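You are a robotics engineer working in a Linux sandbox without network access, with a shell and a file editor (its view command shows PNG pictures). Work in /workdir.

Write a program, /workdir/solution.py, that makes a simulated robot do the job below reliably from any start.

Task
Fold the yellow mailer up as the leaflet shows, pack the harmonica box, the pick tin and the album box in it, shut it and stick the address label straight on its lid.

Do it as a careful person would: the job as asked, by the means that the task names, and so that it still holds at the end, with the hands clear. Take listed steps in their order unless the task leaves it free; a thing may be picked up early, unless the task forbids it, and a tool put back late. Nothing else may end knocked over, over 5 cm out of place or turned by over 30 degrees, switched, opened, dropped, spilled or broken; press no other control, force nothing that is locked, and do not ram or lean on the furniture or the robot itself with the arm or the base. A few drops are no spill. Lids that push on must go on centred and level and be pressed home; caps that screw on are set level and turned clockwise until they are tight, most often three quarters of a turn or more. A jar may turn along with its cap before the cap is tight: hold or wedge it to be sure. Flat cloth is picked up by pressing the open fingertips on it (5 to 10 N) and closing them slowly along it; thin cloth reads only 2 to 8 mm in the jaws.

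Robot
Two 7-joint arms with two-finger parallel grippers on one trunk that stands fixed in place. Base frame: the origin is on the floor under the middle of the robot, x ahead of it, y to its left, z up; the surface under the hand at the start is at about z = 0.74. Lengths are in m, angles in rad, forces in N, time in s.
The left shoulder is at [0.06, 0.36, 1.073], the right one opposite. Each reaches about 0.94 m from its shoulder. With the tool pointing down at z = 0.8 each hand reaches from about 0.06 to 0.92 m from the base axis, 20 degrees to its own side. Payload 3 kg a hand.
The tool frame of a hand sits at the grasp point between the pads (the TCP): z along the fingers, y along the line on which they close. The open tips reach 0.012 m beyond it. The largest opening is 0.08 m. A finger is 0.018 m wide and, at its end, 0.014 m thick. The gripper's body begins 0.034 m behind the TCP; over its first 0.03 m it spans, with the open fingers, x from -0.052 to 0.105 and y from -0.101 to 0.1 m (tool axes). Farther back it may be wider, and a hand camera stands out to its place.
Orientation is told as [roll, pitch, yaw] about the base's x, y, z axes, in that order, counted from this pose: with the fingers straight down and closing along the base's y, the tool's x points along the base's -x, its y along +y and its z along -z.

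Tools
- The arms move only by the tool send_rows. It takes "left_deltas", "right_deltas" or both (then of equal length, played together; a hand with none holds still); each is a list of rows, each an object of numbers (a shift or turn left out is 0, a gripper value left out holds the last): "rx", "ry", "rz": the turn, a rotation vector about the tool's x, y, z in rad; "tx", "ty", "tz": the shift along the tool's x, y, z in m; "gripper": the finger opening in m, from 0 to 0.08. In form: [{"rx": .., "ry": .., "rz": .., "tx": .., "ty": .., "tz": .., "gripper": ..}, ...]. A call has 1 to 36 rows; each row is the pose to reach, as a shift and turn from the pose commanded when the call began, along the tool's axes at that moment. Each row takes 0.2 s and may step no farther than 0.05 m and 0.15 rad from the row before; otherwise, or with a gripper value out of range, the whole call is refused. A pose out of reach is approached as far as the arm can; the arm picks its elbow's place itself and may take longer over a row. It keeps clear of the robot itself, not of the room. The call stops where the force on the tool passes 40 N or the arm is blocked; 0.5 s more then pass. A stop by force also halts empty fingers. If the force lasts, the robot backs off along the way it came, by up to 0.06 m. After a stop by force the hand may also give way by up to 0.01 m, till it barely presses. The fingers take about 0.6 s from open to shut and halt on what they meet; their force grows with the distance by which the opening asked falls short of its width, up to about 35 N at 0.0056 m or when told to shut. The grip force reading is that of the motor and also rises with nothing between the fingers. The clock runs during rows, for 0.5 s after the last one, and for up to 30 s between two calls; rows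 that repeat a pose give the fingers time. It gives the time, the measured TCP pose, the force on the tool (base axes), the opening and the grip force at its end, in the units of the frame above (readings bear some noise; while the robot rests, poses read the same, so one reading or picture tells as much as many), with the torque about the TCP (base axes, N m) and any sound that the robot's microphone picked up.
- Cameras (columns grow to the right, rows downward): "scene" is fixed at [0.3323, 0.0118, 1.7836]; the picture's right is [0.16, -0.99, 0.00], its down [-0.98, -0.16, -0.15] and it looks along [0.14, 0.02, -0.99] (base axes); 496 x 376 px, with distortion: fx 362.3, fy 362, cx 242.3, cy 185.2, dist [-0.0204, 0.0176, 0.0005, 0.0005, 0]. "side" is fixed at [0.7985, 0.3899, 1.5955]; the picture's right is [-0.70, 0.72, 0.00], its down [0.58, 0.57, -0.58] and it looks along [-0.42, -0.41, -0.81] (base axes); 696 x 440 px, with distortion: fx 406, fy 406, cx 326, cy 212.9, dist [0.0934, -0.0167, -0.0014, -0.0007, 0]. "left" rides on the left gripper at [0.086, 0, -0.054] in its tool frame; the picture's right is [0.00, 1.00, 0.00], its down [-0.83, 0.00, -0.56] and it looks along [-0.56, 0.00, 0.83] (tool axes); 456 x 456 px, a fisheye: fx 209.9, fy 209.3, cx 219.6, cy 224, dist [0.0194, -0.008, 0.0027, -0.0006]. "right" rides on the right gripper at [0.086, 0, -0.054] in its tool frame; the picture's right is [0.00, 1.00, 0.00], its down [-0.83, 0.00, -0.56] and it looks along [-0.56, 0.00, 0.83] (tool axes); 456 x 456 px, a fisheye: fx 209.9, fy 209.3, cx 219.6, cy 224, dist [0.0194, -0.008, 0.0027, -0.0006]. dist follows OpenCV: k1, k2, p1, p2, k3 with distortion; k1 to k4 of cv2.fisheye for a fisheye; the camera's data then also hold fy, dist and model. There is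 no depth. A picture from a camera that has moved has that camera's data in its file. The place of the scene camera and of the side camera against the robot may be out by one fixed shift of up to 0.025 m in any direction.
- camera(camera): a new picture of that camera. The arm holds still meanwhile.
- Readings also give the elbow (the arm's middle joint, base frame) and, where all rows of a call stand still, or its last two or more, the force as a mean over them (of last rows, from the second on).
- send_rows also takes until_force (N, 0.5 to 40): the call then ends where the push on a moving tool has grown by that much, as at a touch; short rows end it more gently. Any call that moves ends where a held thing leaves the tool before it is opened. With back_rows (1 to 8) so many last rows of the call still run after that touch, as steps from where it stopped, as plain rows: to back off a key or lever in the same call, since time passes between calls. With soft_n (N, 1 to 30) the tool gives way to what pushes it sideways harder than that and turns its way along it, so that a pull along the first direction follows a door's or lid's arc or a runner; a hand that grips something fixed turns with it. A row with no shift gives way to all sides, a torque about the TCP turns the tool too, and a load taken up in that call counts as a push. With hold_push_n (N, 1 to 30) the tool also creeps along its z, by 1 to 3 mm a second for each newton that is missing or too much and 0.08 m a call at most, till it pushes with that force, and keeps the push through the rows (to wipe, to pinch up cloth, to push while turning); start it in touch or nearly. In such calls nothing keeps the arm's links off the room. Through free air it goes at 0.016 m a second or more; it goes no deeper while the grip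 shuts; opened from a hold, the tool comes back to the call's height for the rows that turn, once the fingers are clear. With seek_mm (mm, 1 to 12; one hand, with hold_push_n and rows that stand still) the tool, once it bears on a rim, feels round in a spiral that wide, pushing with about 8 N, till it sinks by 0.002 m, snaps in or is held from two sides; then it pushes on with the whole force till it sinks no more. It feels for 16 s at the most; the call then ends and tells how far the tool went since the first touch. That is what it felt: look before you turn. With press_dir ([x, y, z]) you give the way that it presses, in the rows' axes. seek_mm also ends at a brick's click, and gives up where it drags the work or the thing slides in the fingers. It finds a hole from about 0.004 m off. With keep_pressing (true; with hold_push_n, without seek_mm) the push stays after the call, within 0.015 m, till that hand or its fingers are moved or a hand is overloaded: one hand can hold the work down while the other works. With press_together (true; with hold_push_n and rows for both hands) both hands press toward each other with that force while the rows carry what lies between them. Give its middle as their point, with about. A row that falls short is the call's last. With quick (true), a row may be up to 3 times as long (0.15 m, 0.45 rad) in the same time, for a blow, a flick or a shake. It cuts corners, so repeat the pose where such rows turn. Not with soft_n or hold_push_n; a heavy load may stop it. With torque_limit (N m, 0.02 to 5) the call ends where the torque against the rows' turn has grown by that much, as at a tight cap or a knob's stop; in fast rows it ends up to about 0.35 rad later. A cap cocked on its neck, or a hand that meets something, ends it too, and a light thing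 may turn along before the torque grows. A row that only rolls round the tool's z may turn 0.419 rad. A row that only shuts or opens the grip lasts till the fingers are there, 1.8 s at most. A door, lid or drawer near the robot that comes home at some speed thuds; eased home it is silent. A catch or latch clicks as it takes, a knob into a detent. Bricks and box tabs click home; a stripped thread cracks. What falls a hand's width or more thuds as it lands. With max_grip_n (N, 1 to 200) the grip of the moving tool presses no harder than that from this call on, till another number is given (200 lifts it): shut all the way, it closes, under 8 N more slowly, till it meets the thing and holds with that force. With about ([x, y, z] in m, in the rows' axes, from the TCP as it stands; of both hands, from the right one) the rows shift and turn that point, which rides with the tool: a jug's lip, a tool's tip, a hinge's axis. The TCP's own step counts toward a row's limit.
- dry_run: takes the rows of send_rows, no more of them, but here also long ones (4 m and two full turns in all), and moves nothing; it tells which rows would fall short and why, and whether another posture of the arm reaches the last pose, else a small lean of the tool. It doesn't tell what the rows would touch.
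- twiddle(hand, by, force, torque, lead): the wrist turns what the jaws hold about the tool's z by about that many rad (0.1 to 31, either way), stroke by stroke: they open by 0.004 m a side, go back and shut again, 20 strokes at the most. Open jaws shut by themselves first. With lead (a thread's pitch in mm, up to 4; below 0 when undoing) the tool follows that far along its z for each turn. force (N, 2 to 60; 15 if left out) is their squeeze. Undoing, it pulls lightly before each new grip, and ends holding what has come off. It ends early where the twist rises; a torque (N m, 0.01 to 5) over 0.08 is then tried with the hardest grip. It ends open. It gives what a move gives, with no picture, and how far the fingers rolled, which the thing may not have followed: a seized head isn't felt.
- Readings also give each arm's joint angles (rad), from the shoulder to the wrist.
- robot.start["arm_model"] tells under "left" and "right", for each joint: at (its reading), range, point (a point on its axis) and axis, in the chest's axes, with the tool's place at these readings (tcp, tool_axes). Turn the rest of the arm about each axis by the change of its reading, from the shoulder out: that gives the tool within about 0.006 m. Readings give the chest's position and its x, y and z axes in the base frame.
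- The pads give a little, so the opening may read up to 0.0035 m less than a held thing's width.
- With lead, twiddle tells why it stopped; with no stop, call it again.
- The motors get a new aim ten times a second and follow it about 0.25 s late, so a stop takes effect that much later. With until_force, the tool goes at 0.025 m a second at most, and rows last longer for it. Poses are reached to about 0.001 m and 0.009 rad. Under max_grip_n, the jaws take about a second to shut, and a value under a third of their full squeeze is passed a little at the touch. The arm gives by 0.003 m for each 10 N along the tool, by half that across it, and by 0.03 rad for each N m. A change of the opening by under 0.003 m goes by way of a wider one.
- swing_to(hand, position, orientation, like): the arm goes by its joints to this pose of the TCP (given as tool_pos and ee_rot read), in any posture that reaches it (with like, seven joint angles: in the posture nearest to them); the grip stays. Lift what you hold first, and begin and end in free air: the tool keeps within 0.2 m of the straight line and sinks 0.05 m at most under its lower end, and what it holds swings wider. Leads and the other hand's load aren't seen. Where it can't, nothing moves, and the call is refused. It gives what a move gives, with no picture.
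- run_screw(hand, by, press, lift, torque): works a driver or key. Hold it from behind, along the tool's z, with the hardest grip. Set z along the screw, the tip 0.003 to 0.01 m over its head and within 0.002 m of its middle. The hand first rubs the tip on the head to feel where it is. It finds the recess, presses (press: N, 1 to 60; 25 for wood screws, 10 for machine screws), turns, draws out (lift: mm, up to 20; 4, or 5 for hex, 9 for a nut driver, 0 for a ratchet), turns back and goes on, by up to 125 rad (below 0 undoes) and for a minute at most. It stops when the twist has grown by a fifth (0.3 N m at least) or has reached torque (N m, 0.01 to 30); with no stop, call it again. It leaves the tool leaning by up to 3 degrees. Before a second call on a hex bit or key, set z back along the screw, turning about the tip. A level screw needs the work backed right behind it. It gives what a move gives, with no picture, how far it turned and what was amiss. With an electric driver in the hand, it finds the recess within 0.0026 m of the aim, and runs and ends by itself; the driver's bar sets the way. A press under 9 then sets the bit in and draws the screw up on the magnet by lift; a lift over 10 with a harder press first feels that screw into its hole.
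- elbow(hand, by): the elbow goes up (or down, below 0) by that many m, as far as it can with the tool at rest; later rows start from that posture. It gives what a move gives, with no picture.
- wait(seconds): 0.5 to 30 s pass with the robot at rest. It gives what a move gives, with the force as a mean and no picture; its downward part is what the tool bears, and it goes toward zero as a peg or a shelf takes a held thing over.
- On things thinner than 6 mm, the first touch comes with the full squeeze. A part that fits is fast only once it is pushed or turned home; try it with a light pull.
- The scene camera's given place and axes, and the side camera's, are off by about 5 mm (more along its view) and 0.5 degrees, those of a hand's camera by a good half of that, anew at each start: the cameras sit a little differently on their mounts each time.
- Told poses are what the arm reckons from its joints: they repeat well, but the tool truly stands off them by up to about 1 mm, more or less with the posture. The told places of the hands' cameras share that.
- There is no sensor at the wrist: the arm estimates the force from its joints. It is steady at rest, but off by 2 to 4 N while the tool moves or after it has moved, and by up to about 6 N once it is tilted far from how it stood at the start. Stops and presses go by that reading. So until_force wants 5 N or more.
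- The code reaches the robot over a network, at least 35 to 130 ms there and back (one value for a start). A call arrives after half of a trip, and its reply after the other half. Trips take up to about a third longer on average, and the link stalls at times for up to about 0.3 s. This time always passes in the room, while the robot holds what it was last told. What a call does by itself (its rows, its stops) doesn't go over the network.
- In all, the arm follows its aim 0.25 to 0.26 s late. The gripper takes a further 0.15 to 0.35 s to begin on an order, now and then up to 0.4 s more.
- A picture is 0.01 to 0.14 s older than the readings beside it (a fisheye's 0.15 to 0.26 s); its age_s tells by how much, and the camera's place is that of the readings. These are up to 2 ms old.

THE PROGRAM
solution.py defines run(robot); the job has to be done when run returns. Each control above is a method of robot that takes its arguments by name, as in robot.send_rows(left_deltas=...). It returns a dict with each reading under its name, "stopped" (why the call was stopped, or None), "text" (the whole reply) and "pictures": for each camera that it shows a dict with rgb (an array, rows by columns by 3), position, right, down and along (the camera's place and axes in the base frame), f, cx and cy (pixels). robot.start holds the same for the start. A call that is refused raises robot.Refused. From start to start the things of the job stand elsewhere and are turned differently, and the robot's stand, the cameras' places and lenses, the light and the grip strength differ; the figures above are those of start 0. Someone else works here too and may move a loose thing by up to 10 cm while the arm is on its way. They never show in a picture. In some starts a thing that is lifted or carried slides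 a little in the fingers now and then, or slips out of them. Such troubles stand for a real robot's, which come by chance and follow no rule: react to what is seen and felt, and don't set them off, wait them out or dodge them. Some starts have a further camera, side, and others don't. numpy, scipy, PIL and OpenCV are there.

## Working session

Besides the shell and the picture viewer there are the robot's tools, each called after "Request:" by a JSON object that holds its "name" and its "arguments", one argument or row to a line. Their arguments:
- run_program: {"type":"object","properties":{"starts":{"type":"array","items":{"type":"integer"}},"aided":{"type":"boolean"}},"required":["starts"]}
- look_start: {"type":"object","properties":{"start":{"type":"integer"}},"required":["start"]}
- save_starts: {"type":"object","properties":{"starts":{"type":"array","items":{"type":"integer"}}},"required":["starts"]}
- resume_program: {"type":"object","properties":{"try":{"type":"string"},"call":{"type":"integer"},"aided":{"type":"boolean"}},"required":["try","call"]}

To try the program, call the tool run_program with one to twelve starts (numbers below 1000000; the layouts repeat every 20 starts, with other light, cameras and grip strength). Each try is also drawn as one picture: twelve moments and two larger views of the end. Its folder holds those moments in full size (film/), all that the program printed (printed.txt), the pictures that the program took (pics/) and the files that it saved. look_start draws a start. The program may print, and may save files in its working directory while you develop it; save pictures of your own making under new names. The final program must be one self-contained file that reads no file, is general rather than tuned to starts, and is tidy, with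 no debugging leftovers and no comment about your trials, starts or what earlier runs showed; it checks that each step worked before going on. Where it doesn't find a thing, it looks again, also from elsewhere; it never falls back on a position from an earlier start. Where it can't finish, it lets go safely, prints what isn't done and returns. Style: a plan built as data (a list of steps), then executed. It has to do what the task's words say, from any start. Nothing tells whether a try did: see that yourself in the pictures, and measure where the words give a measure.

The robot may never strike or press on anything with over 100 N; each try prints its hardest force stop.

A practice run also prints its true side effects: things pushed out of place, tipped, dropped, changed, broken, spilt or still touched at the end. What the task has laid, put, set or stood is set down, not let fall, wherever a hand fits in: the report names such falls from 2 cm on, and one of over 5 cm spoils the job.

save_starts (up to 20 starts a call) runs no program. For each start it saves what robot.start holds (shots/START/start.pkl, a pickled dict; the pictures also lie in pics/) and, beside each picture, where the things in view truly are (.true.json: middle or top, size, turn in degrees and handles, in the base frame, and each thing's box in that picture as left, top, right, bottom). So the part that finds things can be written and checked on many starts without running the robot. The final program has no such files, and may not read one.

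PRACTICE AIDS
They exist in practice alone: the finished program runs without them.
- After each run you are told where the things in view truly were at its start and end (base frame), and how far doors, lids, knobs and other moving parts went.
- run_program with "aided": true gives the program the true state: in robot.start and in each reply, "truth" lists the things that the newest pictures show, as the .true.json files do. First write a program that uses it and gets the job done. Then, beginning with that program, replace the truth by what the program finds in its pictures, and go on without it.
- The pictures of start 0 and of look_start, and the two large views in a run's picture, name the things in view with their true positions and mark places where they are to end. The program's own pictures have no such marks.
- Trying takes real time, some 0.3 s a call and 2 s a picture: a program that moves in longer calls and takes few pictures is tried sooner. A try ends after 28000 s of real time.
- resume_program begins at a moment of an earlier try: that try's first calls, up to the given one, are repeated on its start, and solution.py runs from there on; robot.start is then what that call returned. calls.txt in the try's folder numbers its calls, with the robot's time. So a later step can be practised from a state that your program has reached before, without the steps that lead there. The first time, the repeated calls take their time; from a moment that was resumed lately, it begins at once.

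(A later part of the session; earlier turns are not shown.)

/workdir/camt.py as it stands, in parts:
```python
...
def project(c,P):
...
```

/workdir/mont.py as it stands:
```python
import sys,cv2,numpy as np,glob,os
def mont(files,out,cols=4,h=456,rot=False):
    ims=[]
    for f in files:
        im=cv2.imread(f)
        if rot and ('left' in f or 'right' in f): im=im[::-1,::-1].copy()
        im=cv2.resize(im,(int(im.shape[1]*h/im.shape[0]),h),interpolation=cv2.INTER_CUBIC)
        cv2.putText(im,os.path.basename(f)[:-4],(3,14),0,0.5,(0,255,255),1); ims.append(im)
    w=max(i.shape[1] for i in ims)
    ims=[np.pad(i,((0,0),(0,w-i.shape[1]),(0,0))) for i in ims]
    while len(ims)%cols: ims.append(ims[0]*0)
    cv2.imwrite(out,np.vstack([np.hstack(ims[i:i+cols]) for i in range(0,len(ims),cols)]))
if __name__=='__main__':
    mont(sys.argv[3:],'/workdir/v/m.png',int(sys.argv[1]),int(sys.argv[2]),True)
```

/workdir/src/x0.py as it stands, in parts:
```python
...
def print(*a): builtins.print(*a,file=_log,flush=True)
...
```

View /workdir/v/m.png

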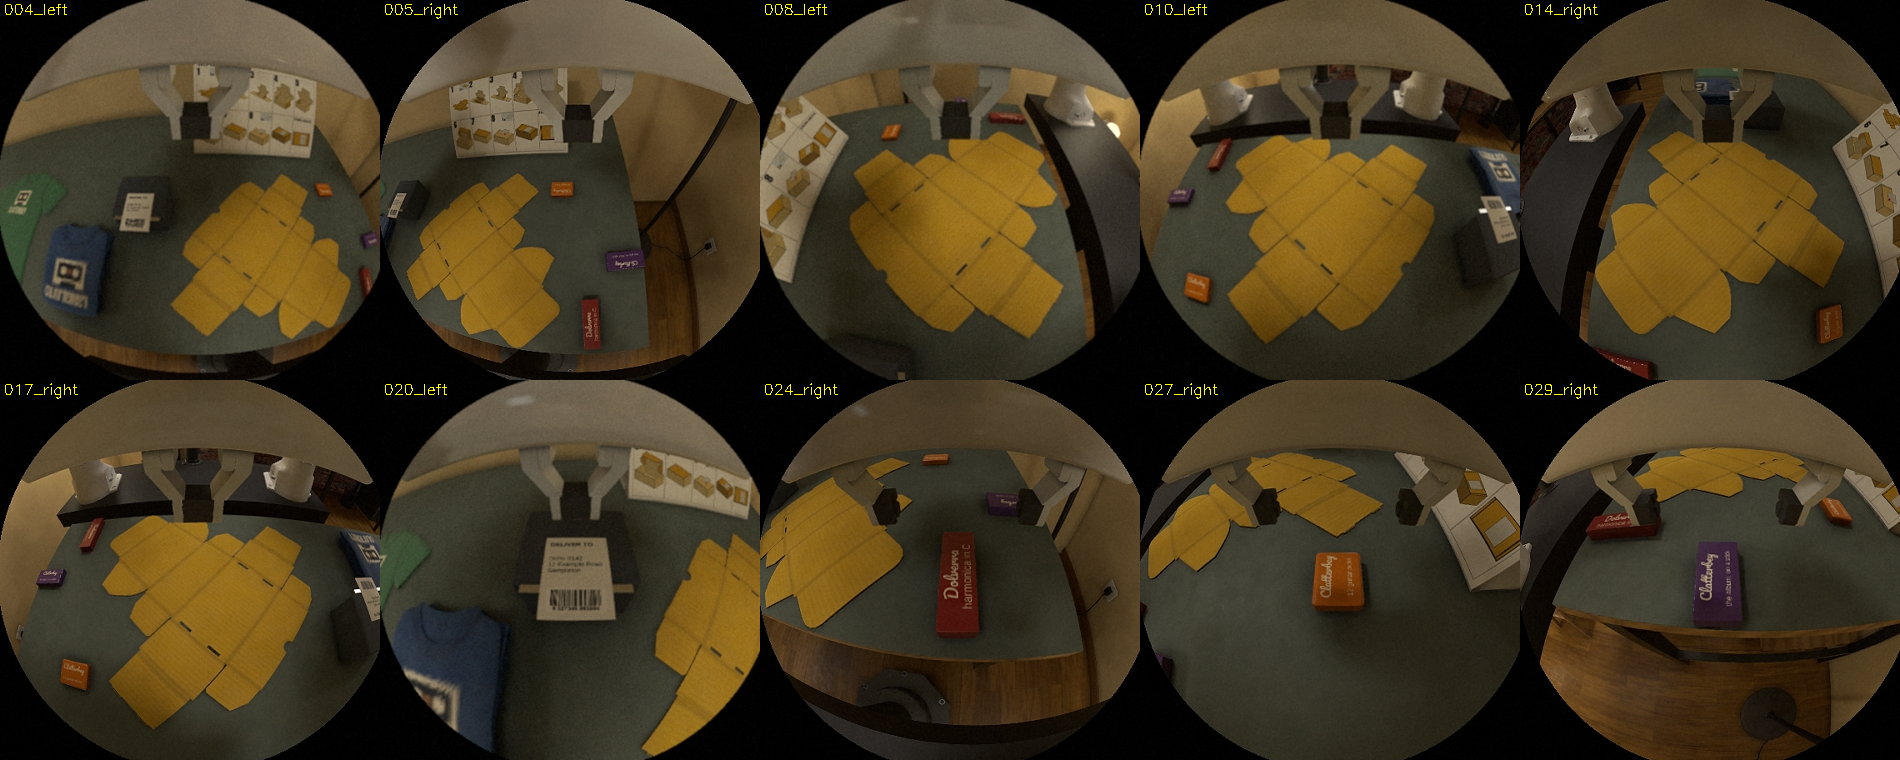

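```bash
cd /workdir && cat > data.py <<'E'
import glob,json,cv2,numpy as np
def run(s): return '/workdir/runs/%03d_start%d'%(29+s//10,s)
def files(d): return [f for f in sorted(glob.glob(d+'/pics/*.png')) if '/000_' not in f]
def load(f):
    c=json.load(open(f[:-4]+'.json')); c['rgb']=np.ascontiguousarray(cv2.imread(f)[:,:,::-1]); return c
def pics(s): return [load(f) for f in files(run(s))]
def truth(s): return json.load(open(run(s)+'/truth.json'))
def replies(d): return [json.loads(l) for l in open(d+'/replies.jsonl')]
E
python3 mont.py 7 270 $(python3 -c "
import data
print(*[data.files(data.run(s))[1] for s in range(20)])"); ls runs/029_start6/pics
```

```text
000_left.json
000_left.png
000_right.json
000_right.png
000_scene.json
000_scene.png
000_side.json
000_side.png
005_left.json
005_left.png
006_right.json
006_right.png
008_left.json
008_left.png
011_left.json
011_left.png
015_right.json
015_right.png
018_right.json
018_right.png
022_left.json
022_left.png
025_right.json
025_right.png
028_right.json
028_right.png
031_right.json
031_right.png
```

View /workdir/v/m.png

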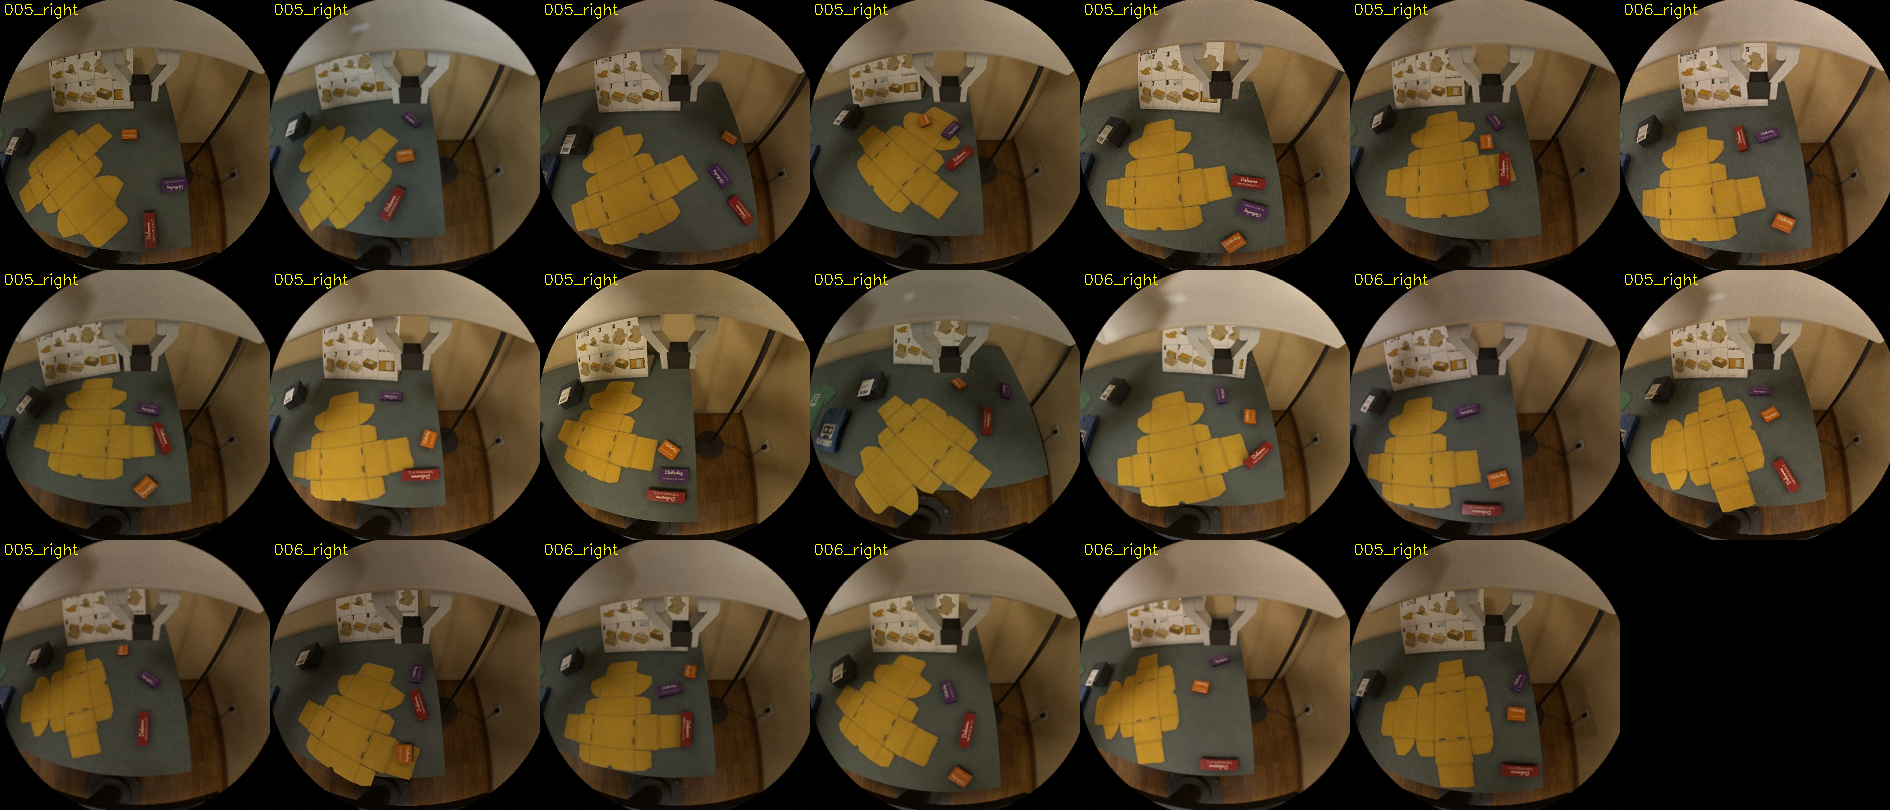

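```bash
cd /workdir && cat > /tmp/w/c1.py <<'E'
import sys; sys.path.insert(0,'/workdir')
import data,camt,numpy as np,cv2
import matplotlib; 
E
python3 /tmp/w/c1.py; cat /workdir/runs/029_start0/printed.txt | head -40; python3 -c "
import sys; sys.path.insert(0,'/workdir')
import data
T=data.truth(0); print([k for k in T if not k.startswith('yellow mailer ')])"
```

```text
['yellow mailer', 'harmonica box', 'pick tin', 'album box', 'address label', 'label feeder', 'folded blue t-shirt']Traceback (most recent call last):
  File "/tmp/w/c1.py", line 3, in <module>
    import matplotlib;
    ^^^^^^^^^^^^^^^^^
ModuleNotFoundError: No module named 'matplotlib'
```

```bash
cd /workdir && cat > /tmp/w/c1.py <<'E'
import sys; sys.path.insert(0,'/workdir')
import data,camt,numpy as np,cv2
def samp(c,P):
    uv=camt.project(c,P); ok=(np.hypot(uv[:,0]-228,uv[:,1]-228)<215)&(uv[:,1]<280)
    uv=uv[ok].round().astype(int); return c['rgb'][uv[:,1],uv[:,0]].astype(float)
def grid(t,a,b,z):
    y=np.radians(t['yaw']); R=np.array([[np.cos(y),-np.sin(y)],[np.sin(y),np.cos(y)]])
    g=np.stack(np.meshgrid(np.linspace(*a,12),np.linspace(*b,12)),-1).reshape(-1,2)/1000
    return np.c_[g@R.T+t['centre'][:2],np.full(len(g),.74+z/1000)]
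im=np.full((900,1500,3),255,np.uint8)
def plot(v,col):
    L=np.log(v+4); x=(L[:,0]-L[:,1]); y=(L[:,1]-L[:,2])
    for a,b in zip(x,y): cv2.circle(im,(int(300+a*500),int(650-b*300)),1,col,-1)
for s in range(20):
    T=data.truth(s); P=data.pics(s); out=[]
    for k in (0,1):
        c=P[k]
        y=samp(c,grid(T['yellow mailer'],(-70,70),(-110,280),3)); plot(y,(0,200,220))
        t=samp(c,grid(T['yellow mailer'],(150,220),(70,140),0)); t2=samp(c,grid(T['yellow mailer'],(-220,-150),(-140,-70),0)); t=np.r_[t,t2]; plot(t,(100,130,100))
        out+=[np.median(y,0).astype(int),np.median(t,0).astype(int)]
    for n,k,col in (('harmonica box',7,(0,0,200)),('pick tin',8,(0,120,255)),('album box',9,(200,0,150))):
        z=T[n]['size']; g=grid(T[n],(-z[0]*400,z[0]*400),(-z[1]*400,z[1]*400),z[2]*1000)
        for c in (P[1],P[k]):
            v=samp(c,g)
            if len(v): plot(v,col)
        out.append(np.median(v,0).astype(int))
    f=samp(P[1],np.array([(x,y,0) for x in np.linspace(.0,.5,10) for y in np.linspace(-1.6,-1.3,10)])); plot(f,(0,0,0))
    out.append(np.median(samp(P[6],grid(T['address label'],(-28,28),(-10,40),75)),0).astype(int))
    print(s,*out)
for x in np.arange(-.5,2.5,.25): cv2.putText(im,'%.2f'%x,(int(300+x*500),890),0,.4,(0,0,0)); im[::4,int(300+x*500)]=128
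for y in np.arange(-.75,2.1,.25): cv2.putText(im,'%.2f'%y,(3,int(650-y*300)),0,.4,(0,0,0)); im[int(650-y*300),::4]=128
cv2.imwrite('/workdir/v/m.png',im)
E
python3 /tmp/w/c1.py
```

```text
0 [142 104  26] [59 57 43] [138 101  25] [51 50 38] [74 22 11] [126  62   9] [59 36 57] [122 106  79]
1 [156 113  29] [64 59 46] [137 109  32] [57 58 50] [122  87  89] [145  82  34] [55 37 62] [146 125  97]
2 [140  99  26] [64 62 50] [135  97  25] [62 61 49] [79 23 13] [91 43  6] [51 28 49] [137 116  92]
3 [148 106  29] [57 51 39] [134  96  26] [53 48 37] [104  61  56] [125  61   9] [118 106 106] [131 113  89]
4 [135 100  27] [61 63 52] [166 120  33] [76 75 61] [95 31 20] [104  50  12] [53 30 43] [132 120 101]
5 [151 109  29] [82 80 63] [141  99  26] [79 75 60] [103  31  20] [128  61   9] [59 35 53] [131 114  89]
6 [170 124  35] [70 68 56] [183 135  40] [78 76 65] [123  41  28] [141  66  12] [51 29 42] [177 152 124]
7 [163 124  37] [78 81 70] [132  99  27] [62 63 54] [97 31 21] [144  95  69] [47 28 46] [138 125 104]
8 [199 157  49] [85 89 75] [178 133  39] [76 77 64] [115  40  31] [174 112  80] [66 41 65] [153 138 110]
9 [149 106  24] [65 64 43] [162 114  27] [76 75 55] [109  33  22] [126  63   8] [59 34 51] [125 105  75]
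10 [139 105  29] [57 59 49] [145 110  31] [60 62 51] [78 23 14] [112  57   9] [80 70 79] [114 103  84]
11 [157 116  32] [73 72 60] [171 127  36] [81 81 67] [146  91  83] [166  83  16] [70 44 69] [152 136 111]
12 [176 131  39] [75 74 62] [165 122  38] [70 70 63] [85 30 23] [145  81  40] [63 39 67] [142 120  97]
13 [182 134  38] [66 64 50] [176 127  36] [72 69 55] [108  35  22] [159  83  32] [66 40 61] [136 116  90]
14 [116  82  20] [41 38 29] [124  88  23] [46 43 33] [96 30 20] [118  59  12] [50 29 48] [97 81 63]
15 [153 113  31] [65 65 52] [128  91  24] [54 52 43] [79 22 14] [116  56   6] [71 56 65] [120 103  75]
16 [133  94  25] [54 51 42] [130  94  25] [54 52 45] [78 22 13] [111  54  14] [54 36 53] [118  99  81]
17 [167 124  34] [71 72 57] [151 109  29] [65 64 51] [105  58  49] [94 43  6] [56 34 47] [134 117  91]
18 [146 105  27] [59 57 42] [154 109  30] [67 63 50] [105  36  29] [150  76  21] [68 44 67] [135 115  89]
19 [133  93  23] [50 47 35] [135  96  25] [53 51 39] [77 25 17] [132  63  12] [113  99  98] [118  99  76]
```

View /workdir/v/m.png

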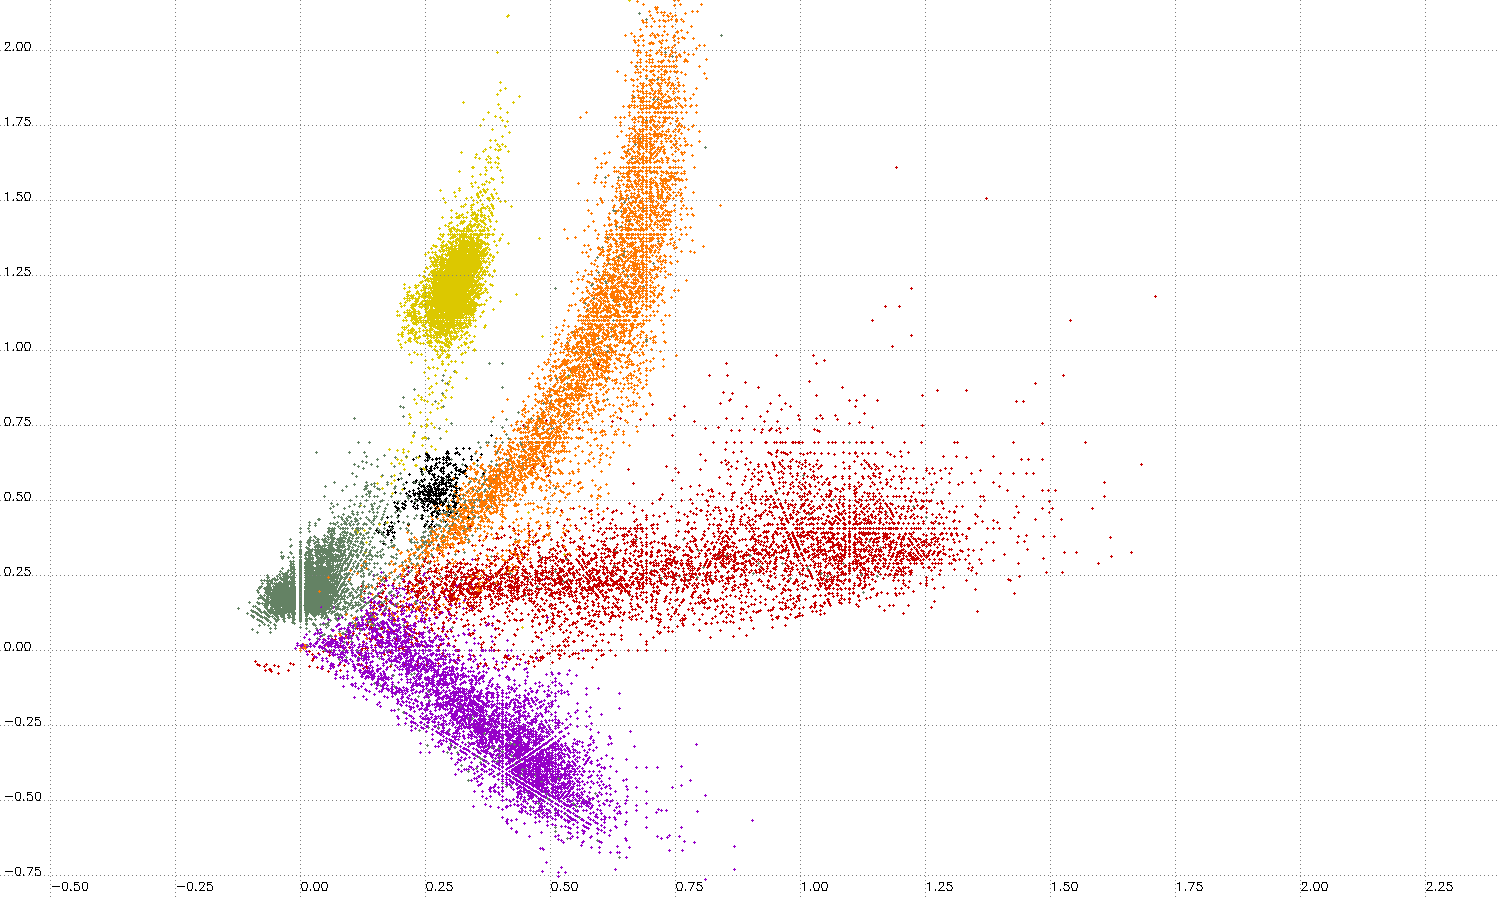

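```bash
cd /workdir; ls runs/02[4-6]*/pics/*_left.png runs/02[4-6]*/pics/*_right.png runs/021*/pics/*_left.png runs/021*/pics/*_right.png | grep -v 000_
```

```text
runs/021_start0/pics/071_left.png
runs/021_start0/pics/178_left.png
runs/021_start0/pics/209_right.png
runs/024_start0/pics/235_right.png
runs/024_start0/pics/286_left.png
runs/025_start0/pics/340_right.png
runs/025_start0/pics/348_right.png
runs/025_start0/pics/356_right.png
runs/025_start0/pics/365_right.png
runs/025_start0/pics/379_right.png
runs/026_start0/pics/381_right.png
```

```bash
cd /workdir && python3 mont.py 4 456 runs/021_start0/pics/071_left.png runs/021_start0/pics/178_left.png runs/024_start0/pics/235_right.png runs/024_start0/pics/286_left.png runs/025_start0/pics/3{40,48,65,79}_right.png
```

```text
(no output)
```

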